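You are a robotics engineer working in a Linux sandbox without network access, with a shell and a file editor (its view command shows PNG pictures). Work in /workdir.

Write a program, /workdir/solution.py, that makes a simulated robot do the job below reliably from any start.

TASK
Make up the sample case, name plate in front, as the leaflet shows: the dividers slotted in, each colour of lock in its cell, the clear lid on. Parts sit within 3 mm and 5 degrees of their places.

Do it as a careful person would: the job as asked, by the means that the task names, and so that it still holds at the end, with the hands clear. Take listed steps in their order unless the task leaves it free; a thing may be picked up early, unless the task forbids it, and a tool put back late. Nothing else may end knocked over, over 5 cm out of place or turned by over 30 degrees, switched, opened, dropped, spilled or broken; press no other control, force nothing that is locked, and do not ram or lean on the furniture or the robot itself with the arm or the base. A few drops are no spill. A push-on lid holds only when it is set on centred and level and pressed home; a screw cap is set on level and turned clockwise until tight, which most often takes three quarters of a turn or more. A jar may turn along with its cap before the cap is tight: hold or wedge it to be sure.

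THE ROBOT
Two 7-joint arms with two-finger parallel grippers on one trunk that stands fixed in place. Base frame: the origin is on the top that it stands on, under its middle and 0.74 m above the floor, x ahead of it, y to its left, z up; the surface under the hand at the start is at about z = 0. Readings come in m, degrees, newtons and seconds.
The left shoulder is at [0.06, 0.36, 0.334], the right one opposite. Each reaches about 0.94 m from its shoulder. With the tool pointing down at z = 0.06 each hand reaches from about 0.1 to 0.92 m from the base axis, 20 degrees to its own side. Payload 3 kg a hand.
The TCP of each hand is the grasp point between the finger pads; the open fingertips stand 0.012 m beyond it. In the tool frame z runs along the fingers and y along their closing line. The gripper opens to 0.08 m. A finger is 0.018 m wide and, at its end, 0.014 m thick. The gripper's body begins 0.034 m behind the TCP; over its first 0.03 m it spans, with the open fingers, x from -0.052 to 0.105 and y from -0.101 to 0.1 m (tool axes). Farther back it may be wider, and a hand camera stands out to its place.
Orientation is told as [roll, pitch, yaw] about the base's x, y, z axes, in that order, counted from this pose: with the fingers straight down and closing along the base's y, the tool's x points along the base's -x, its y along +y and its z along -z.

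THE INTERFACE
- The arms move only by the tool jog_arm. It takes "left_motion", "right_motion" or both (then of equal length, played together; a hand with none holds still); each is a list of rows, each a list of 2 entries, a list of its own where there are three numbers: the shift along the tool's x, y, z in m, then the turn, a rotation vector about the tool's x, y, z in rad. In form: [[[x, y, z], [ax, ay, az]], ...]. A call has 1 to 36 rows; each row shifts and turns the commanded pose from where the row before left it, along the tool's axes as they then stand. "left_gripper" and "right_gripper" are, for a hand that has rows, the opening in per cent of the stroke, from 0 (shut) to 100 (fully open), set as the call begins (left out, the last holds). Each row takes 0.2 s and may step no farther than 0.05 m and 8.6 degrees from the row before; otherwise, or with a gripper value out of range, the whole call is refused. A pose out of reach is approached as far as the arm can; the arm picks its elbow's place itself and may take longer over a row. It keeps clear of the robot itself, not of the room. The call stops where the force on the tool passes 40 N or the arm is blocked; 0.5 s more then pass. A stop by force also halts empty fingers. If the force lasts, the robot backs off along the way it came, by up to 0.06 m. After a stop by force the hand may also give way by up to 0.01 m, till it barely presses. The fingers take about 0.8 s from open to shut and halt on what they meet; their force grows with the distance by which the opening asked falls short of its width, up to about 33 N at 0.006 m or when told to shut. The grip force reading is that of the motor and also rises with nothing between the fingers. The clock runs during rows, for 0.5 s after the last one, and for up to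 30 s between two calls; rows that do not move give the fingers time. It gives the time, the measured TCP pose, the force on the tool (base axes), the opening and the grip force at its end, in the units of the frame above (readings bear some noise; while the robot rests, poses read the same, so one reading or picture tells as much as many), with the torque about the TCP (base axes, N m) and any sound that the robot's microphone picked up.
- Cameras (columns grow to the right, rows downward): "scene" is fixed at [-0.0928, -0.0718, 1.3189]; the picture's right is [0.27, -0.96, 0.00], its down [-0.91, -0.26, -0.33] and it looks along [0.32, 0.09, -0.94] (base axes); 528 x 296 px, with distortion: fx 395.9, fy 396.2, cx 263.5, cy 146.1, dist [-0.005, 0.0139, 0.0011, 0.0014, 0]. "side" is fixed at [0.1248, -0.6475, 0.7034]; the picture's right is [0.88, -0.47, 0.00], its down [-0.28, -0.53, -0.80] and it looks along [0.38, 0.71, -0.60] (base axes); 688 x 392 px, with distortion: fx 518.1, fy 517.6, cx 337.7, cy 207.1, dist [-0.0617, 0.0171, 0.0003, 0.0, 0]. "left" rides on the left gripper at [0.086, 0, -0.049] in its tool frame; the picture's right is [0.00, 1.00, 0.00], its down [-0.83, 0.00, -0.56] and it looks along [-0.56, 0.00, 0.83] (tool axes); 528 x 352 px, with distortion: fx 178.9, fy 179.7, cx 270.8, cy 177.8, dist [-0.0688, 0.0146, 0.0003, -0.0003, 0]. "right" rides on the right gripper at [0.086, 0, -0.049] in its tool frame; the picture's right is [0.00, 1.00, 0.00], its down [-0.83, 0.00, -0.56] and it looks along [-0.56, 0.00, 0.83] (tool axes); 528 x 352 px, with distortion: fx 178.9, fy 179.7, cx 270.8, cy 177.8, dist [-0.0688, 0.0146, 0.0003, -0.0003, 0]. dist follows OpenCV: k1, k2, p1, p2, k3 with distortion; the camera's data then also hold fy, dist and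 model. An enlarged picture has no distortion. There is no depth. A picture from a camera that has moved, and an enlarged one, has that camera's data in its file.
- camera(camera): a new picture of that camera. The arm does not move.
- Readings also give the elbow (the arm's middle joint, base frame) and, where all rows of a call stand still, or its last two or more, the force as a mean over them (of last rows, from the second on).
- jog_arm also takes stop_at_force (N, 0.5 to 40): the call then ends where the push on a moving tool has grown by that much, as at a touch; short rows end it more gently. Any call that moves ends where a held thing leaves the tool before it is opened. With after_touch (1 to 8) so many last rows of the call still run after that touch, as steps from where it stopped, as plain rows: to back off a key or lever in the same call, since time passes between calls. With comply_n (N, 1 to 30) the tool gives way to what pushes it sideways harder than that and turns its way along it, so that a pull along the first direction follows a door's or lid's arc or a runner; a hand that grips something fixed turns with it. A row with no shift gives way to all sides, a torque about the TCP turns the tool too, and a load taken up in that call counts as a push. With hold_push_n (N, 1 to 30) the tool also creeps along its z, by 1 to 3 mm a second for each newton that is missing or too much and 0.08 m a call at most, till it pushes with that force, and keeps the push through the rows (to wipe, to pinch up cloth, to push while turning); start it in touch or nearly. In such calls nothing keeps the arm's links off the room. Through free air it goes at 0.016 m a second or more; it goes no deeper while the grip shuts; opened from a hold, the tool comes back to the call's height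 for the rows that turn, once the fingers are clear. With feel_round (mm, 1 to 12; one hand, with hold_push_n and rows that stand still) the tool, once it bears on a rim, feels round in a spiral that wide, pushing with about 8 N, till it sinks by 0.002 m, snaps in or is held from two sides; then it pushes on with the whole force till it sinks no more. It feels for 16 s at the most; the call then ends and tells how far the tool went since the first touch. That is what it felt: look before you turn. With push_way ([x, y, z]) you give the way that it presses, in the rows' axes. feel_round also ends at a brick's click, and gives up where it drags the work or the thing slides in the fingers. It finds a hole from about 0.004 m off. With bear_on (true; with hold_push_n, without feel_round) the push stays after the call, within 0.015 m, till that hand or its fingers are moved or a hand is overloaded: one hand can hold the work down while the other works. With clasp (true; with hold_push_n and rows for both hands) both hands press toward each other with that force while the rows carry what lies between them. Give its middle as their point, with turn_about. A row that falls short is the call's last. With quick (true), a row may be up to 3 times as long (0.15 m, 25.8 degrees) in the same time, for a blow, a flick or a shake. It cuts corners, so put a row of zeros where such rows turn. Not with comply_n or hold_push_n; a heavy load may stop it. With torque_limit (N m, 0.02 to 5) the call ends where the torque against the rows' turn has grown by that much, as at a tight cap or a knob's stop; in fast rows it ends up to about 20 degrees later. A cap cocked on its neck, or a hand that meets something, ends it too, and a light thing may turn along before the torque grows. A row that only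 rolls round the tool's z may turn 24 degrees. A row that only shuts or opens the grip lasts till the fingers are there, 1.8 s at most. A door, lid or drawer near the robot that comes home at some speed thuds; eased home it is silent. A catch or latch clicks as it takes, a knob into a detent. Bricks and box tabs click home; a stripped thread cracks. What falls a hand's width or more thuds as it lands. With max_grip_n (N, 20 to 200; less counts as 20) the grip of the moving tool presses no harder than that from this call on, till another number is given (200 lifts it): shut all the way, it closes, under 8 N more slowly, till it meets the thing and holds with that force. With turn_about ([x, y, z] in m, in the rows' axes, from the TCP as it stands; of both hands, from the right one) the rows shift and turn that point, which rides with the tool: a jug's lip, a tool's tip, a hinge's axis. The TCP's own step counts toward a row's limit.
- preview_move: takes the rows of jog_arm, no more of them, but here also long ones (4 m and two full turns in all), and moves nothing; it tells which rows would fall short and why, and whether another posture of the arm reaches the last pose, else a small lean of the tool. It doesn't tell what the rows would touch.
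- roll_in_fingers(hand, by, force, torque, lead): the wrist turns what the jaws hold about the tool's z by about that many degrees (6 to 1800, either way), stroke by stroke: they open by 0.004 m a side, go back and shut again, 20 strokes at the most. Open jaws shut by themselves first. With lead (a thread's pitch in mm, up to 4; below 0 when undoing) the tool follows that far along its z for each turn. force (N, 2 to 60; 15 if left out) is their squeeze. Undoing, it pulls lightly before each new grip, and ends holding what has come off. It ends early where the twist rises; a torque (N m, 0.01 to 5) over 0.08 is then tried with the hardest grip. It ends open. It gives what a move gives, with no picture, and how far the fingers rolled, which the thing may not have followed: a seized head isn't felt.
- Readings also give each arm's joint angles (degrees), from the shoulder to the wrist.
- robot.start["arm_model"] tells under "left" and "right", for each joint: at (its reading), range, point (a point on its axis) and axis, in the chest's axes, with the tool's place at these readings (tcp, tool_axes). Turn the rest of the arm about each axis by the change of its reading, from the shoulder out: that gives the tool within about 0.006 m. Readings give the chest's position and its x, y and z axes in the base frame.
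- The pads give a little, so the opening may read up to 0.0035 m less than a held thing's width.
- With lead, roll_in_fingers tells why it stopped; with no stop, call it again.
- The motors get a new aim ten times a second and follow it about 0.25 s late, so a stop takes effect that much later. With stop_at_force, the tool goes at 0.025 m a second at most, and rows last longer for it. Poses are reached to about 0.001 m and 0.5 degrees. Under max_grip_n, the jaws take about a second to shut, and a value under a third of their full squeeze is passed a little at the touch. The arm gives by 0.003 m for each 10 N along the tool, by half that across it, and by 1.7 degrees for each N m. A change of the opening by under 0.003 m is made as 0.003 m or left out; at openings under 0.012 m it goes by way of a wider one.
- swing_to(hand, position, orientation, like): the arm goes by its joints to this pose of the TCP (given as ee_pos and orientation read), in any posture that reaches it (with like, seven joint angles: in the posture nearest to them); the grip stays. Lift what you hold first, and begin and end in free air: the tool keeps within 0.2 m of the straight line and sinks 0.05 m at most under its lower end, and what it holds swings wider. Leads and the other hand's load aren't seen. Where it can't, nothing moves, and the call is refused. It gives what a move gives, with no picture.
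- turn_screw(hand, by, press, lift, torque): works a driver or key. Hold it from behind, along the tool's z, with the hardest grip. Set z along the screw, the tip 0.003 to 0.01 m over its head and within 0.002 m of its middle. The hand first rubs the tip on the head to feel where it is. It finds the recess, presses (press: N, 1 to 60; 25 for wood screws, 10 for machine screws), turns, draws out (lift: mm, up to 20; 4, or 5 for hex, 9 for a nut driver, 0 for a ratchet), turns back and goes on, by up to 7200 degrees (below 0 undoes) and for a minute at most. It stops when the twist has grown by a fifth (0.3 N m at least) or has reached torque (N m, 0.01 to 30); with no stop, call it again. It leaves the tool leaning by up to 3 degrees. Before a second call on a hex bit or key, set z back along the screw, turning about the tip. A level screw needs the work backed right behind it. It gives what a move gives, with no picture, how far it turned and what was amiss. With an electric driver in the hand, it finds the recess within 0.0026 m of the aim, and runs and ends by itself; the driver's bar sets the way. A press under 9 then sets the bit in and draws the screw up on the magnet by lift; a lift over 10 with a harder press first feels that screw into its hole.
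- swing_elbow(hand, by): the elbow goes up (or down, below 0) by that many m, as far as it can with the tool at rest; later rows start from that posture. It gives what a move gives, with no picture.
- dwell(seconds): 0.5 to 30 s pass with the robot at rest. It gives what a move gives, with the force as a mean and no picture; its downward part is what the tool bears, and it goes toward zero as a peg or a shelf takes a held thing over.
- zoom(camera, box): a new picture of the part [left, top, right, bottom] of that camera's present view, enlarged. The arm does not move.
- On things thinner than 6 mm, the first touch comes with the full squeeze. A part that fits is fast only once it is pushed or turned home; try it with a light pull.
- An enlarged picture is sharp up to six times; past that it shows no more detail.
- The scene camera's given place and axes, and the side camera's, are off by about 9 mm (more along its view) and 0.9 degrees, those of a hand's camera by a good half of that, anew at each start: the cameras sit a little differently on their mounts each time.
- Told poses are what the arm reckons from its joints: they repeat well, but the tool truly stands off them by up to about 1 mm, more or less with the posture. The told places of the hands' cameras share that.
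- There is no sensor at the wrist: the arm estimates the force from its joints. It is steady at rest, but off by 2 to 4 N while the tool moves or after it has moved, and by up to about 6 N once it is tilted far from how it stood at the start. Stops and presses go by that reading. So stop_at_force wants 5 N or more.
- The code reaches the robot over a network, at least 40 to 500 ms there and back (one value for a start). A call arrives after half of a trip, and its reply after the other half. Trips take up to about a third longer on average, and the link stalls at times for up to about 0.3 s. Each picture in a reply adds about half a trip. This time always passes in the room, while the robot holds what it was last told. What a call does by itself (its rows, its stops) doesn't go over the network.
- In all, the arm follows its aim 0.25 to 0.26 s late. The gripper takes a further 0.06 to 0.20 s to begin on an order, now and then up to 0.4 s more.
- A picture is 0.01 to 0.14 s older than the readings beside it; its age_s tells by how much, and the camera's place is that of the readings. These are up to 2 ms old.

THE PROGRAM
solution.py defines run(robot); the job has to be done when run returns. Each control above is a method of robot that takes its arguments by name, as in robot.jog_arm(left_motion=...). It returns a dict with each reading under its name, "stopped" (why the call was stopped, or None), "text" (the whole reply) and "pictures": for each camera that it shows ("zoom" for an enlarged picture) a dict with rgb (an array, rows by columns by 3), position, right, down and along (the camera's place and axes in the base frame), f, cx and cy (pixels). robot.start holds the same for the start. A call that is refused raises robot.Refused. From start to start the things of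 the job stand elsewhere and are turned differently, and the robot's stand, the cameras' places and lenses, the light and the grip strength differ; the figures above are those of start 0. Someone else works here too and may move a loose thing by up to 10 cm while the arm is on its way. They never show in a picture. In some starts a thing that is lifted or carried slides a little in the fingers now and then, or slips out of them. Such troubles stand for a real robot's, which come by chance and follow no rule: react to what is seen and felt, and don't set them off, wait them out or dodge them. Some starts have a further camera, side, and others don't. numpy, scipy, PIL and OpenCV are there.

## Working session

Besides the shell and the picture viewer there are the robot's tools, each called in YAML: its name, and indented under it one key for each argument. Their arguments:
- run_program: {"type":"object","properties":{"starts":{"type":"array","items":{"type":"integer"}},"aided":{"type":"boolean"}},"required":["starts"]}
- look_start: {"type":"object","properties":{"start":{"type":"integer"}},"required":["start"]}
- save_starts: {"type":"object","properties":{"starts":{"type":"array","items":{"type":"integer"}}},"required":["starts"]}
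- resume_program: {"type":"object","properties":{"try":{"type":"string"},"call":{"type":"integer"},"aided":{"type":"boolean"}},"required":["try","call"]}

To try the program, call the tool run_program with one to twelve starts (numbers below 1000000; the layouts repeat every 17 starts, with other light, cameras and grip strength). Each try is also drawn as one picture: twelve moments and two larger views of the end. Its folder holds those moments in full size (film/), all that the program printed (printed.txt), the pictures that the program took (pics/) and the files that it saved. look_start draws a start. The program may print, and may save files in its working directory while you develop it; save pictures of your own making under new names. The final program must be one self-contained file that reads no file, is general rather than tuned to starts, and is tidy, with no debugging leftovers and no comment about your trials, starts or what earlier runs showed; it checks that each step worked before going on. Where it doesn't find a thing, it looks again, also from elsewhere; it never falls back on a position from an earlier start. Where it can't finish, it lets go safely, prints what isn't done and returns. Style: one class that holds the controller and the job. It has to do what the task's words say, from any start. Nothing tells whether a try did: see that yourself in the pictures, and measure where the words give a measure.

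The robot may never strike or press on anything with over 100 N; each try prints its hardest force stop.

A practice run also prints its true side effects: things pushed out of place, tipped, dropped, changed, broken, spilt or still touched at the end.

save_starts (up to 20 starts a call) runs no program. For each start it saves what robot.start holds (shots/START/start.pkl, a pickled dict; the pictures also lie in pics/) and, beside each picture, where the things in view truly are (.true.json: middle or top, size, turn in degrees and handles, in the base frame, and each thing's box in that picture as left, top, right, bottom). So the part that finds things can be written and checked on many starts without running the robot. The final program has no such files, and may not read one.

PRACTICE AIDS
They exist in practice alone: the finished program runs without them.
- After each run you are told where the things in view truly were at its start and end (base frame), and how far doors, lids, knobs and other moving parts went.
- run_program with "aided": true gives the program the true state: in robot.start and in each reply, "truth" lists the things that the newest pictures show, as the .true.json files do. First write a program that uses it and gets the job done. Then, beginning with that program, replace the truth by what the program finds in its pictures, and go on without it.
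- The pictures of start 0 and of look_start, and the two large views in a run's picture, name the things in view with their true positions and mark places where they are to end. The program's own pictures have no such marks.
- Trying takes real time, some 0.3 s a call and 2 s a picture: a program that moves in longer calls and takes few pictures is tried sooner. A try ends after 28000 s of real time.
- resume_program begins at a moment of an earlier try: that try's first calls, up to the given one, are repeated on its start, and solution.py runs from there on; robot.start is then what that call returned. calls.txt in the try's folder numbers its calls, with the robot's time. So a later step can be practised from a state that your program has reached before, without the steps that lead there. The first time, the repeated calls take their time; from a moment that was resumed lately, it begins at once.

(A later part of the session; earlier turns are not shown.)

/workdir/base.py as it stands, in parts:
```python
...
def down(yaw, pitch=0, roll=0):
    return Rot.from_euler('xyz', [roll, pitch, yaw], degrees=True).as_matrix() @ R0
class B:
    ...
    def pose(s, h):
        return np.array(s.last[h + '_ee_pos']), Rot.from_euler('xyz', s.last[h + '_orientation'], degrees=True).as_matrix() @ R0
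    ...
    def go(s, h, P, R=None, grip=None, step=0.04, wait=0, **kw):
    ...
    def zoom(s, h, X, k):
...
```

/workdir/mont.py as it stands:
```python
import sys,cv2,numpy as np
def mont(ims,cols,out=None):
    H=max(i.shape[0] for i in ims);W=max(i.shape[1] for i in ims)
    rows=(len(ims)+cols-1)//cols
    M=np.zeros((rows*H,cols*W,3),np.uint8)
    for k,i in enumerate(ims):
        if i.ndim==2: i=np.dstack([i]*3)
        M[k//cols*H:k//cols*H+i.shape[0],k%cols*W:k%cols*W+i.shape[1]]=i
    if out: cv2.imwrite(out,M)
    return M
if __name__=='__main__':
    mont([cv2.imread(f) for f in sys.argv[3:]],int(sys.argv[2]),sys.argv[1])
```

run_program:
  starts: [1]
  aided: true

```text
start 1: the program ran to its end; ended at 276 s after 156 calls; force stops 0; side effects: none; picture: runs/008_start1/film.png
truly, at the start (base frame, m): sample case middle [0.264, -0.045, 0.019], turned -76.0 degrees; long divider middle [0.494, 0.172, 0.017], turned -100.0 degrees; short divider middle [0.399, 0.188, 0.017], turned -100.0 degrees; short divider middle [0.43, 0.183, 0.017], turned -100.0 degrees; short divider middle [0.462, 0.177, 0.017], turned -100.0 degrees; red sample lock middle [0.497, -0.031, 0.009], turned -85.0 degrees; orange sample lock middle [0.425, -0.079, 0.009], turned -95.0 degrees; yellow sample lock middle [0.467, -0.198, 0.009], turned -68.0 degrees; green sample lock middle [0.422, 0.081, 0.009], turned -88.0 degrees; blue sample lock middle [0.353, -0.206, 0.009], turned -69.0 degrees; purple sample lock middle [0.5, -0.127, 0.009], turned -127.0 degrees; white sample lock middle [0.399, -0.016, 0.009], turned -84.0 degrees; black sample lock middle [0.504, 0.037, 0.009], turned -117.0 degrees; clear case lid middle [0.233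, 0.192, 0.012], turned -104.0 degrees; sample leaflet middle [0.649, 0.046, 0.133], turned -90.0 degrees; lock leaflet middle [0.639, -0.42, 0.133], turned -90.0 degrees
truly, at the end (base frame, m): sample case middle [0.264, -0.045, 0.019], turned -76.0 degrees; long divider middle [0.265, -0.045, 0.018], turned -76.0 degrees; short divider middle [0.253, -0.002, 0.018], turned 14.0 degrees; short divider middle [0.264, -0.045, 0.018], turned 14.0 degrees; short divider middle [0.275, -0.088, 0.018], turned 14.0 degrees; red sample lock middle [0.282, 0.029, 0.015], turned -76.0 degrees; orange sample lock middle [0.29, -0.012, 0.015], turned -76.0 degrees; yellow sample lock middle [0.301, -0.059, 0.015], turned -75.0 degrees; green sample lock middle [0.314, -0.102, 0.015], turned -79.0 degrees; blue sample lock middle [0.219, 0.013, 0.015], turned -76.0 degrees; purple sample lock middle [0.234, -0.028, 0.015], turned -75.0 degrees; white sample lock middle [0.24, -0.074, 0.015], turned -76.0 degrees; black sample lock middle [0.256, -0.116, 0.015], turned -76.0 degrees; clear case lid middle [0.233, 0.192, 0.012], turned -104.0 degrees; large housing middle [0.275, -0.27, 0.018], turned -76.0 degrees; divider holder middle [0.421, 0.183, 0.007], turned -100.0 degrees
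the tool got [] 54.8 [54.3, 17.1, 5.5, 152.6, -10.4, 10.3, 83.9]
left go [ 0.2646 -0.0448  0.032 ] err [ 1.  -0.1 10.4] [0.24 0.27 0.1 ] F [-0.1, 0.1, 2.6] op 0.0022 stopped in row 10 (left hand): the force on the tool changed by as much as was asked; the commanded pose now lies on the row's line, as far along as the tool got [] 77.2 [61.7, 20.8, 1.1, 144.4, -0.9, 15.1, 77.9]
left go [ 0.2756 -0.0882  0.032 ] err [-0.2 -0.2 10.2] [ 0.05 -0.19 -0.1 ] F [-0.1, 1.2, 1.2] op 0.0022 stopped in row 10 (left hand): the force on the tool changed by as much as was asked; the commanded pose now lies on the row's line, as far along as the tool got [] 99.4 [68.8, 24.9, -3.7, 136.4, 4.4, 18.7, 75.4]
   T sample case [0.264, -0.045, 0.019] -76.0 0
   T long divider [0.264, -0.045, 0.018] -76.0 0
   T short divider [0.253, -0.002, 0.018] 14.0 0
   T short divider [0.265, -0.045, 0.018] 14.0 0
   T short divider [0.275, -0.088, 0.018] 14.0 0
red 0.028 21.4
 want [0.2779 0.0278 0.    ]
   T red sample lock [0.277, 0.027, 0.044] -76.0 1
   T red sample lock [0.282, 0.029, 0.015] -76.0 0
orange 0.028 21.1
 want [ 0.2889 -0.0156  0.    ]
   T orange sample lock [0.289, -0.015, 0.033] -76.0 1
   T orange sample lock [0.29, -0.012, 0.015] -76.0 0
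yellow 0.028 20.8
 want [ 0.2999 -0.0589  0.    ]
   T yellow sample lock [0.301, -0.059, 0.036] -75.0 0
   T yellow sample lock [0.301, -0.059, 0.015] -75.0 0
green 0.028 20.9
 want [ 0.3109 -0.1023  0.    ]
   T green sample lock [0.311, -0.102, 0.042] -75.0 0
   T green sample lock [0.314, -0.102, 0.015] -79.0 0
blue 0.028 21.6
 want [0.2183 0.0127 0.    ]
   T blue sample lock [0.219, 0.013, 0.044] -76.0 0
   T blue sample lock [0.219, 0.013, 0.015] -76.0 0
purple 0.028 20.7
left go [ 0.2245 -0.0319  0.043 ] err [-0.1  0.1 -0.6] [ 0.07  0.12 -0.1 ] F [-0.3, 0.2, 2.6] op 0.028 stopped in row 8 (left hand): the force on the tool changed by as much as was asked; the commanded pose now lies on the row's line, as far along as the tool got [] 224.8 [86.1, 19.2, -14.5, 149.1, 21.7, 13.2, 65.3]
 want [ 0.2293 -0.0307  0.    ]
   T purple sample lock [0.229, -0.03, 0.033] -76.0 1
   T purple sample lock [0.234, -0.028, 0.015] -75.0 0
white 0.028 21.0
 want [ 0.2403 -0.074   0.    ]
   T white sample lock [0.24, -0.074, 0.036] -77.0 0
   T white sample lock [0.24, -0.074, 0.015] -76.0 0
black 0.028 20.8
 want [ 0.2513 -0.1174  0.    ]
   T black sample lock [0.251, -0.117, 0.042] -75.0 1
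   T black sample lock [0.256, -0.116, 0.015] -76.0 0
```

```bash
cd /workdir; P=$(ls -d runs/*| tail -1); head -9 $P/printed.txt | cut -c1-150; F=($(ls $P/pics/*zoom.png | grep -v 000_)); python3 mont.py v/a.png 3 ${F[@]:0:6} ${F[@]:10:3}
```

```text
   T long divider [0.468, 0.175, 0.017] -100.0 0
   T short divider [0.374, 0.192, 0.017] -100.0 0
   T short divider [0.405, 0.186, 0.017] -100.0 0
   T short divider [0.437, 0.181, 0.017] -100.0 0
   T divider holder [0.421, 0.184, 0.007] -100.0 0
left go [ 0.2646 -0.0448  0.032 ] err [-0.5 -0.6  2.3] [-0.05  0.19  0.1 ] F [0.5, -0.3, 2.3] op 0.0027 stopped in row 11 (left hand): the force on th
left go [ 0.2536 -0.0014  0.032 ] err [-0.6  0.1 10.2] [-0.12 -0.34 -0.  ] F [-0.4, -0.5, 0.7] op 0.0021 stopped in row 10 (left hand): the force on t
left go [ 0.2646 -0.0448  0.032 ] err [ 1.  -0.1 10.4] [0.24 0.27 0.1 ] F [-0.1, 0.1, 2.6] op 0.0022 stopped in row 10 (left hand): the force on the t
left go [ 0.2756 -0.0882  0.032 ] err [-0.2 -0.2 10.2] [ 0.05 -0.19 -0.1 ] F [-0.1, 1.2, 1.2] op 0.0022 stopped in row 10 (left hand): the force on th
```

View /workdir/v/a.png

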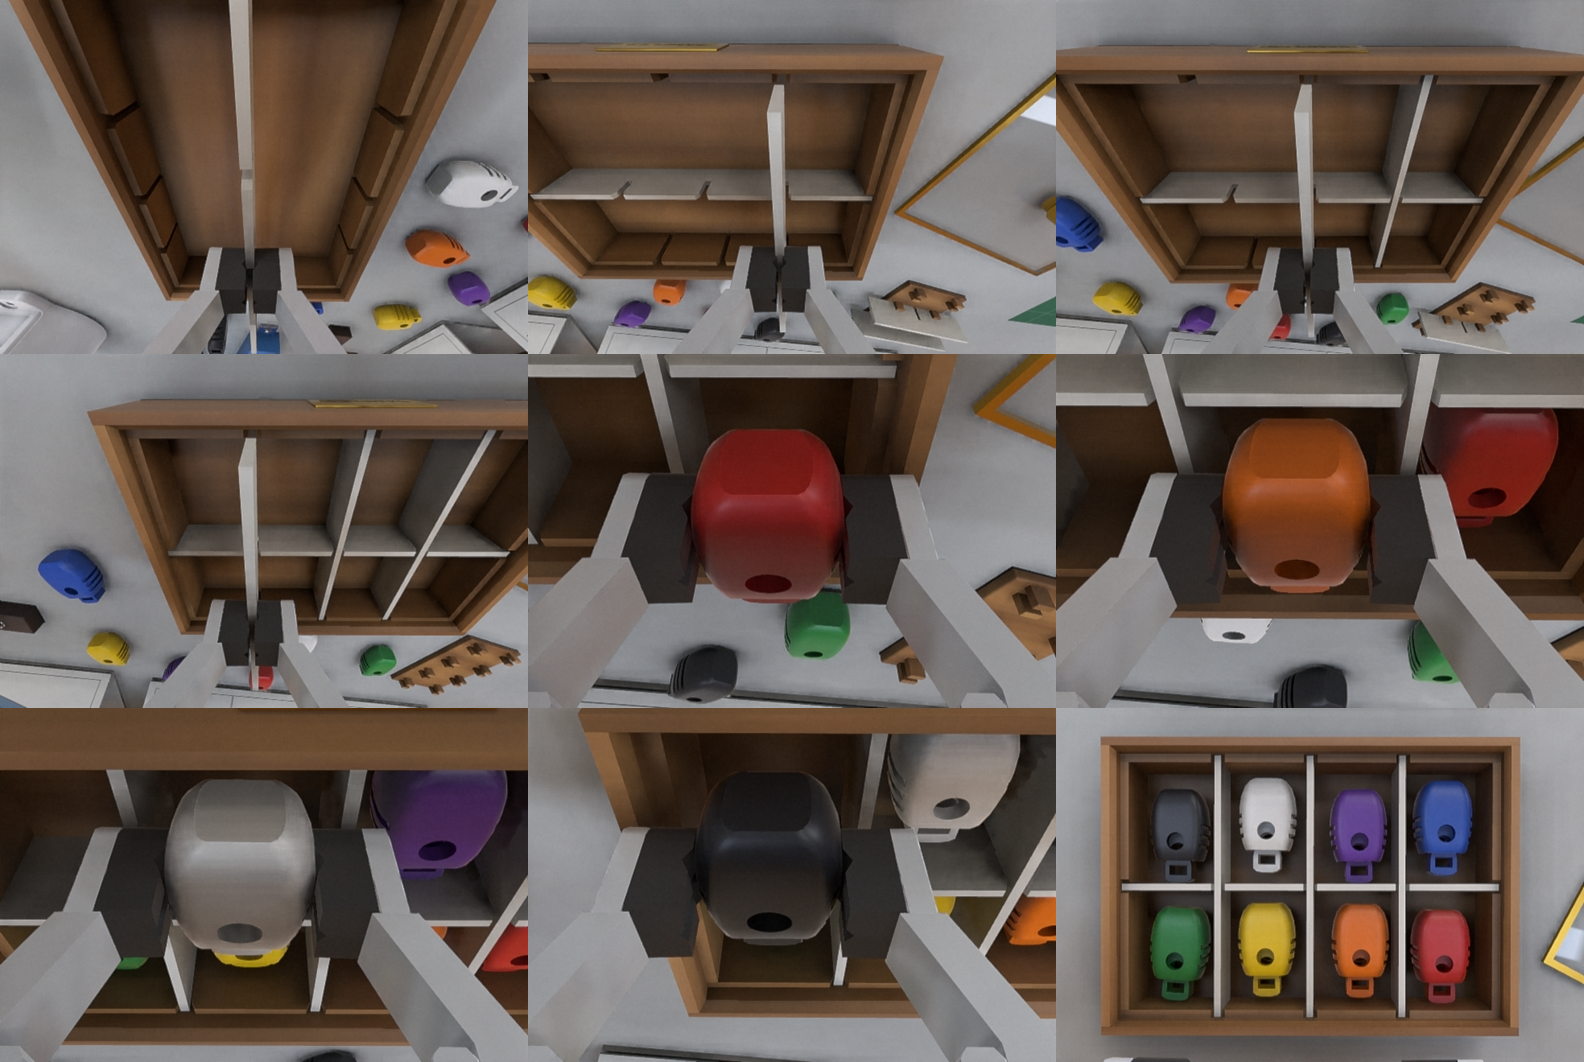

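```bash
cd /workdir; cat base.py > solution.py; cat >> solution.py <<'EOF'
def run(robot):
    b = B(robot)
    Z = np.array([0, 0, 1.])
    b.go('right', np.array([0.42, -0.5, 0.34]), down(0))
    b.go('left', np.array([0.42, 0.1, 0.33]), down(0), grip=50)
    t = b.T['green sample lock'][0]
    C = np.array([0.40, 0.03, 0]); R1 = down(0)
    def see():
        return [u for u in robot.camera(camera='left')['truth'] if u['name'] == 'green sample lock'][0]
    b.go('left', np.array(t['centre']) + Z * 0.1, down(t['yaw'] + 90), grip=60)
    t = see()
    out = []
    for op in (45, 70):
      for tip in (0.002, 0.005, 0.008, 0.011):
        line = ''
        for off in (0.001, 0.003, 0.005, 0.007):
          for h in (0.033, 0.025):
            R = down(t['yaw'] + 90); d = np.array(t['centre']) * [1, 1, 0] + R[:, 0] * off
            b.go('left', d + Z * 0.04, R, grip=55)
            b.go('left', d + Z * (0.012 + tip), R, step=0.01)
            b.go('left', *b.cmd['left'], grip=0, wait=1)
            b.go('left', d + Z * (0.012 + h), R, step=0.015)
            b.go('left', C + R1[:, 0] * off + Z * (0.012 + h), R1, wait=1)
            u = see()
            b.go('left', *b.cmd['left'], grip=op, wait=2)
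            t = see()
            e = (np.array(t['centre']) - u['centre']) * 1000
            line += ' (%d,%d,%d;%d)' % (round(e[0]), round(e[1]), t['yaw'] - u['yaw'], u['tilt'])
          line += ' |'
        print(op, tip, line)
    for f, mv, dy in ((3, [0.004, 0, 0], 0), (3, [0, 0.004, 0], 0), (3, [0, 0, 0], 6), (6, [-0.004, 0, 0], 0), (6, [0, -0.004, 0], 0), (6, [0, 0, 0], -6), (6, [0.003, 0.003, 0], 8)):
        R = down(t['yaw'] + 90); d = np.array(t['centre']) * [1, 1, 0] + R[:, 0] * 0.005
        b.go('left', d + Z * 0.04, R, grip=0)
        b.go('left', d + Z * (0.030 - f * 0.0003), R, step=0.003, wait=2); F = b.last['left_contact_force']; z = b.last['left_ee_pos'][2]
        R = down(t['yaw'] + 90 + dy); d = np.array(t['centre']) * [1, 1, 0] + R[:, 0] * 0.005 + mv
        b.go('left', d + Z * (0.030 - f * 0.0003), R, step=0.001, wait=2)
        b.go('left', d + Z * 0.04, R, step=0.004)
        u = t; t = see()
        print('nudge', f, mv, dy, F, z, (np.array(t['centre']) - u['centre']).round(3), t['yaw'] - u['yaw'])
EOF
```

```text
(no output)
```

run_program:
  starts: [11]
  aided: true

```text
start 11: the program ran to its end; ended at 691 s after 551 calls; force stops 2, the hardest at 40 N; side effects: none; picture: runs/009_start11/film.png
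truly, at the start (base frame, m): sample case middle [0.283, -0.036, 0.019], turned -89.0 degrees; long divider middle [0.457, 0.275, 0.017], turned -113.0 degrees; short divider middle [0.369, 0.312, 0.017], turned -113.0 degrees; short divider middle [0.398, 0.3, 0.017], turned -113.0 degrees; short divider middle [0.428, 0.287, 0.017], turned -113.0 degrees; red sample lock middle [0.501, 0.03, 0.009], turned -89.0 degrees; orange sample lock middle [0.401, -0.019, 0.009], turned -94.0 degrees; yellow sample lock middle [0.503, -0.091, 0.009], turned -87.0 degrees; green sample lock middle [0.432, 0.124, 0.009], turned -69.0 degrees; blue sample lock middle [0.413, -0.118, 0.009], turned 144.0 degrees; purple sample lock middle [0.498, -0.149, 0.009], turned -92.0 degrees; white sample lock middle [0.432, 0.059, 0.009], turned -107.0 degrees; black sample lock middle [0.503, 0.095, 0.009], turned -96.0 degrees; clear case lid middle [0.225, 0.221, 0.012], turned -95.0 degrees; sample leaflet middle [0.639, 0.11, 0.133], turned -90.0 degrees; lock leaflet middle [0.639, -0.37, 0.133], turned -90.0 degrees
truly, at the end (base frame, m): sample case middle [0.283, -0.036, 0.019], turned -89.0 degrees; long divider middle [0.457, 0.275, 0.017], turned -113.0 degrees; short divider middle [0.369, 0.312, 0.017], turned -113.0 degrees; short divider middle [0.398, 0.3, 0.017], turned -113.0 degrees; short divider middle [0.428, 0.287, 0.017], turned -113.0 degrees; red sample lock middle [0.501, 0.03, 0.009], turned -89.0 degrees; orange sample lock middle [0.404, -0.025, 0.009], turned -89.0 degrees; yellow sample lock middle [0.503, -0.091, 0.009], turned -87.0 degrees; green sample lock middle [0.403, 0.03, 0.009], turned -82.0 degrees; blue sample lock middle [0.413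, -0.118, 0.009], turned 144.0 degrees; purple sample lock middle [0.498, -0.149, 0.009], turned -92.0 degrees; white sample lock middle [0.436, 0.057, 0.009], turned -112.0 degrees; black sample lock middle [0.503, 0.095, 0.009], turned -96.0 degrees; clear case lid middle [0.225, 0.221, 0.012], turned -95.0 degrees; sample leaflet middle [0.639, 0.11, 0.133], turned -90.0 degrees; divider holder middle [0.413, 0.293, 0.007], turned -113.0 degrees
[1.9  0.4  0.29] F [-1.4, -1.0, -2.9] op 0.0279 None [] 35.6 [26.4, 25.2, 14.7, 139.6, -23.4, 19.0, 62.6]
left go [0.396  0.0277 0.014 ] err [ 2.3 -1.3 11.8] [-1.69 -0.22 -0.  ] F [-5.5, 5.0, 29.5] op 0.043 None [] 62.5 [24.9, 26.9, 15.2, 139.8, -23.8, 14.0, 65.4]
left go [0.3983 0.0264 0.0258] err [-0.8 -0.3 -9. ] [1.7  0.02 0.4 ] F [0.3, -0.6, 9.7] op 0.0279 None [] 64.0 [27.3, 28.2, 13.2, 138.6, -24.9, 15.1, 67.5]
left go [0.396  0.0277 0.037 ] err [ -2.5   0.7 -11.9] [1.8  0.03 0.5 ] F [-0.1, -0.9, -1.7] op 0.0279 None [] 65.0 [27.8, 26.4, 13.4, 139.0, -24.4, 17.9, 67.9]
45 0.002  (0,0,0;0) (-1,0,0;1) | (0,0,0;2) (-19,0,0;0) | (1,-2,4;0) (1,0,0;1) | (0,0,0;0) (-1,0,0;0) |
left go [0.399 0.03  0.017] err [0.5 0.  9.8] [-0.1  0.3 -0.1] F [0.3, -1.4, 0.1] op 0.0439 stopped in row 3 (left hand): the force on the tool passed its limit at 40 N (the readings are from after the stop); the commanded pose is now the measured one [] 92.0 [24.0, 26.7, 16.0, 139.1, -24.5, 16.7, 61.7]
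45 0.005  (0,0,0;0) (0,0,0;0) | (0,0,0;0) (1,0,0;0) | (0,0,4;0) (1,0,0;0) | (0,0,0;0) (1,0,0;0) |
45 0.008  (-2,0,0;0) (-1,0,0;0) | (-2,0,0;0) (-1,0,0;0) | (-1,0,0;0) (-1,0,0;0) | (2,0,0;0) (-13,1,0;0) |
45 0.011  (0,0,0;0) (0,0,0;0) | (0,0,0;0) (0,0,0;1) | (0,0,0;0) (0,0,0;0) | (8,0,0;0) (0,0,0;1) |
left go [0.394 0.03  0.014] err [-0.3  0.3 -1.4] [-0.1  0.3  0. ] F [-1.1, 0.0, 0.6] op 0.044 stopped in row 3 (left hand): the force on the tool passed its limit at 40 N (the readings are from after the stop); the commanded pose is now the measured one [] 395.7 [24.3, 28.9, 15.2, 138.9, -28.3, 14.9, 65.3]
70 0.002  (1,3,-2;0) (-3,-1,-3;1) | (0,0,0;0) (7,0,0;0) | (0,0,0;0) (0,0,0;0) | (1,0,0;0) (-1,0,0;0) |
70 0.005  (0,0,0;0) (0,0,0;0) | (0,0,0;0) (1,0,-1;0) | (0,-2,3;0) (0,1,0;0) | (2,0,0;0) (0,0,0;0) |
70 0.008  (-1,0,0;0) (0,0,0;0) | (0,0,0;0) (0,0,0;0) | (-1,0,0;1) (0,0,0;0) | (-1,0,1;0) (0,0,0;0) |
70 0.011  (0,0,0;0) (-1,0,0;0) | (1,0,0;0) (-1,0,0;0) | (0,0,0;0) (3,0,0;0) | (0,0,0;0) (0,0,0;0) |
nudge 3 [0.004, 0, 0] 0 [-1.9, 1.1, 5.2] 0.0304 [ 0.004 -0.001  0.   ] 0.0
nudge 3 [0, 0.004, 0] 0 [-0.7, 0.7, 5.9] 0.0304 [0.    0.003 0.   ] 0.0
nudge 3 [0, 0, 0] 6 [-1.9, 0.6, 6.5] 0.0304 [0. 0. 0.] 6.0
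nudge 6 [-0.004, 0, 0] 0 [-2.3, 0.6, 7.8] 0.0304 [-0.004  0.     0.   ] 0.0
nudge 6 [0, -0.004, 0] 0 [-1.6, -0.2, 6.6] 0.0305 [ 0.    -0.005  0.   ] 0.0
nudge 6 [0, 0, 0] -6 [-2.4, 0.2, 8.4] 0.0304 [0. 0. 0.] -6.0
nudge 6 [0.003, 0.003, 0] 8 [-2.5, 0.3, 8.8] 0.0305 [0.004 0.002 0.   ] 8.0
```

```bash
cd /workdir; cat base.py > solution.py; cat >> solution.py <<'EOF'
def run(robot):
    import sys
    b = B(robot)
    Z = np.array([0, 0, 1.])
    b.go('right', np.array([0.42, -0.5, 0.34]), down(0))
    b.go('left', np.array([0.42, 0.1, 0.33]), down(0), grip=50)
    def see(n, near):
        L = [u for u in robot.camera(camera='left')['truth'] if u['name'] == n]
        return min(L, key=lambda u: np.linalg.norm(np.array(u['centre']) - near)) if L else None
    def rel(n):
        p, R = b.pose('left'); u = see(n, p)
        if u is None: return None
        return (R.T @ (u['centre'] - p) * 1000).round().astype(int).tolist(), round(u['yaw'] - b.last['left_orientation'][2]), u['tilt'], b.last['left_opening']
    if b.T['sample case'][0]['yaw'] > 0:
        t = b.T['sample case'][0]; c = np.array(t['centre']) * [1, 1, 0]
        b.go('left', c + Z * .14, down(-167)); b.zoom('left', c, 1.7)
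        b.go('left', c + Z * .14, down(13)); b.zoom('left', c, 1.7)
        t = see('sample case', c); c = np.array(t['centre']) * [1, 1, 0]
        y0 = t['yaw'] - 90
        at = lambda y, z: (c + down(y)[:, 1] * -0.093 + Z * z, down(y))
        b.go('left', *at(y0, 0.1), grip=40); b.go('left', *at(y0, 0.026), stop_at_force=8); b.go('left', *at(y0, 0.026), grip=0, wait=3)
        b.verbose = True
        for k in range(1, 7): b.go('left', *at(y0 - 30 * k, 0.028), step=0.006)
        b.go('left', *at(y0 - 180, 0.026), grip=40, wait=3); b.go('left', *at(y0 - 180, 0.15))
        return
    for n, z, g, dy in (('short divider', 0.027, 18, 0), ('white sample lock', 0.017, 52, 90)):
        t = max(b.T[n], key=lambda t: -abs(t['centre'][0] - 0.42)); R = down(t['yaw'] + dy)
        b.go('left', np.array(t['centre']) + Z * 0.08, R, grip=g)
        u = see(n, t['centre']); d = np.array(u['centre']) * [1, 1, 0]; R = down(u['yaw'] + dy)
        if u['centre'] != t['centre']: print('moved', t, u)
        if dy: d += R[:, 0] * 0.004
        b.go('left', d + Z * 0.06, R)
        b.go('left', d + Z * z, R, stop_at_force=8)
        b.go('left', *b.cmd['left'], grip=0, wait=3)
        L = [rel(n)]
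        b.go('left', d + Z * 0.09, R, step=0.015); L.append(rel(n))
        for k in range(2):
            b.go('left', [0.3, -0.05, 0.09], down(-30), step=0.02, wait=5); L.append(rel(n))
            b.go('left', d + Z * 0.09, R, step=0.02, wait=5); L.append(rel(n))
        print(n, b.last['left_finger_force'], [l for i, l in enumerate(L) if i == 0 or l is None or L[i - 1] is None or np.abs(np.subtract(l[0], L[i - 1][0])).max() > 1 or abs(l[2] - L[i - 1][2]) > 0])
        b.go('left', d + Z * (z + .001), R, stop_at_force=8)
        b.go('left', *b.cmd['left'], grip=g, wait=3)
        b.go('left', d + Z * 0.1, R)
EOF
```

```text
(no output)
```

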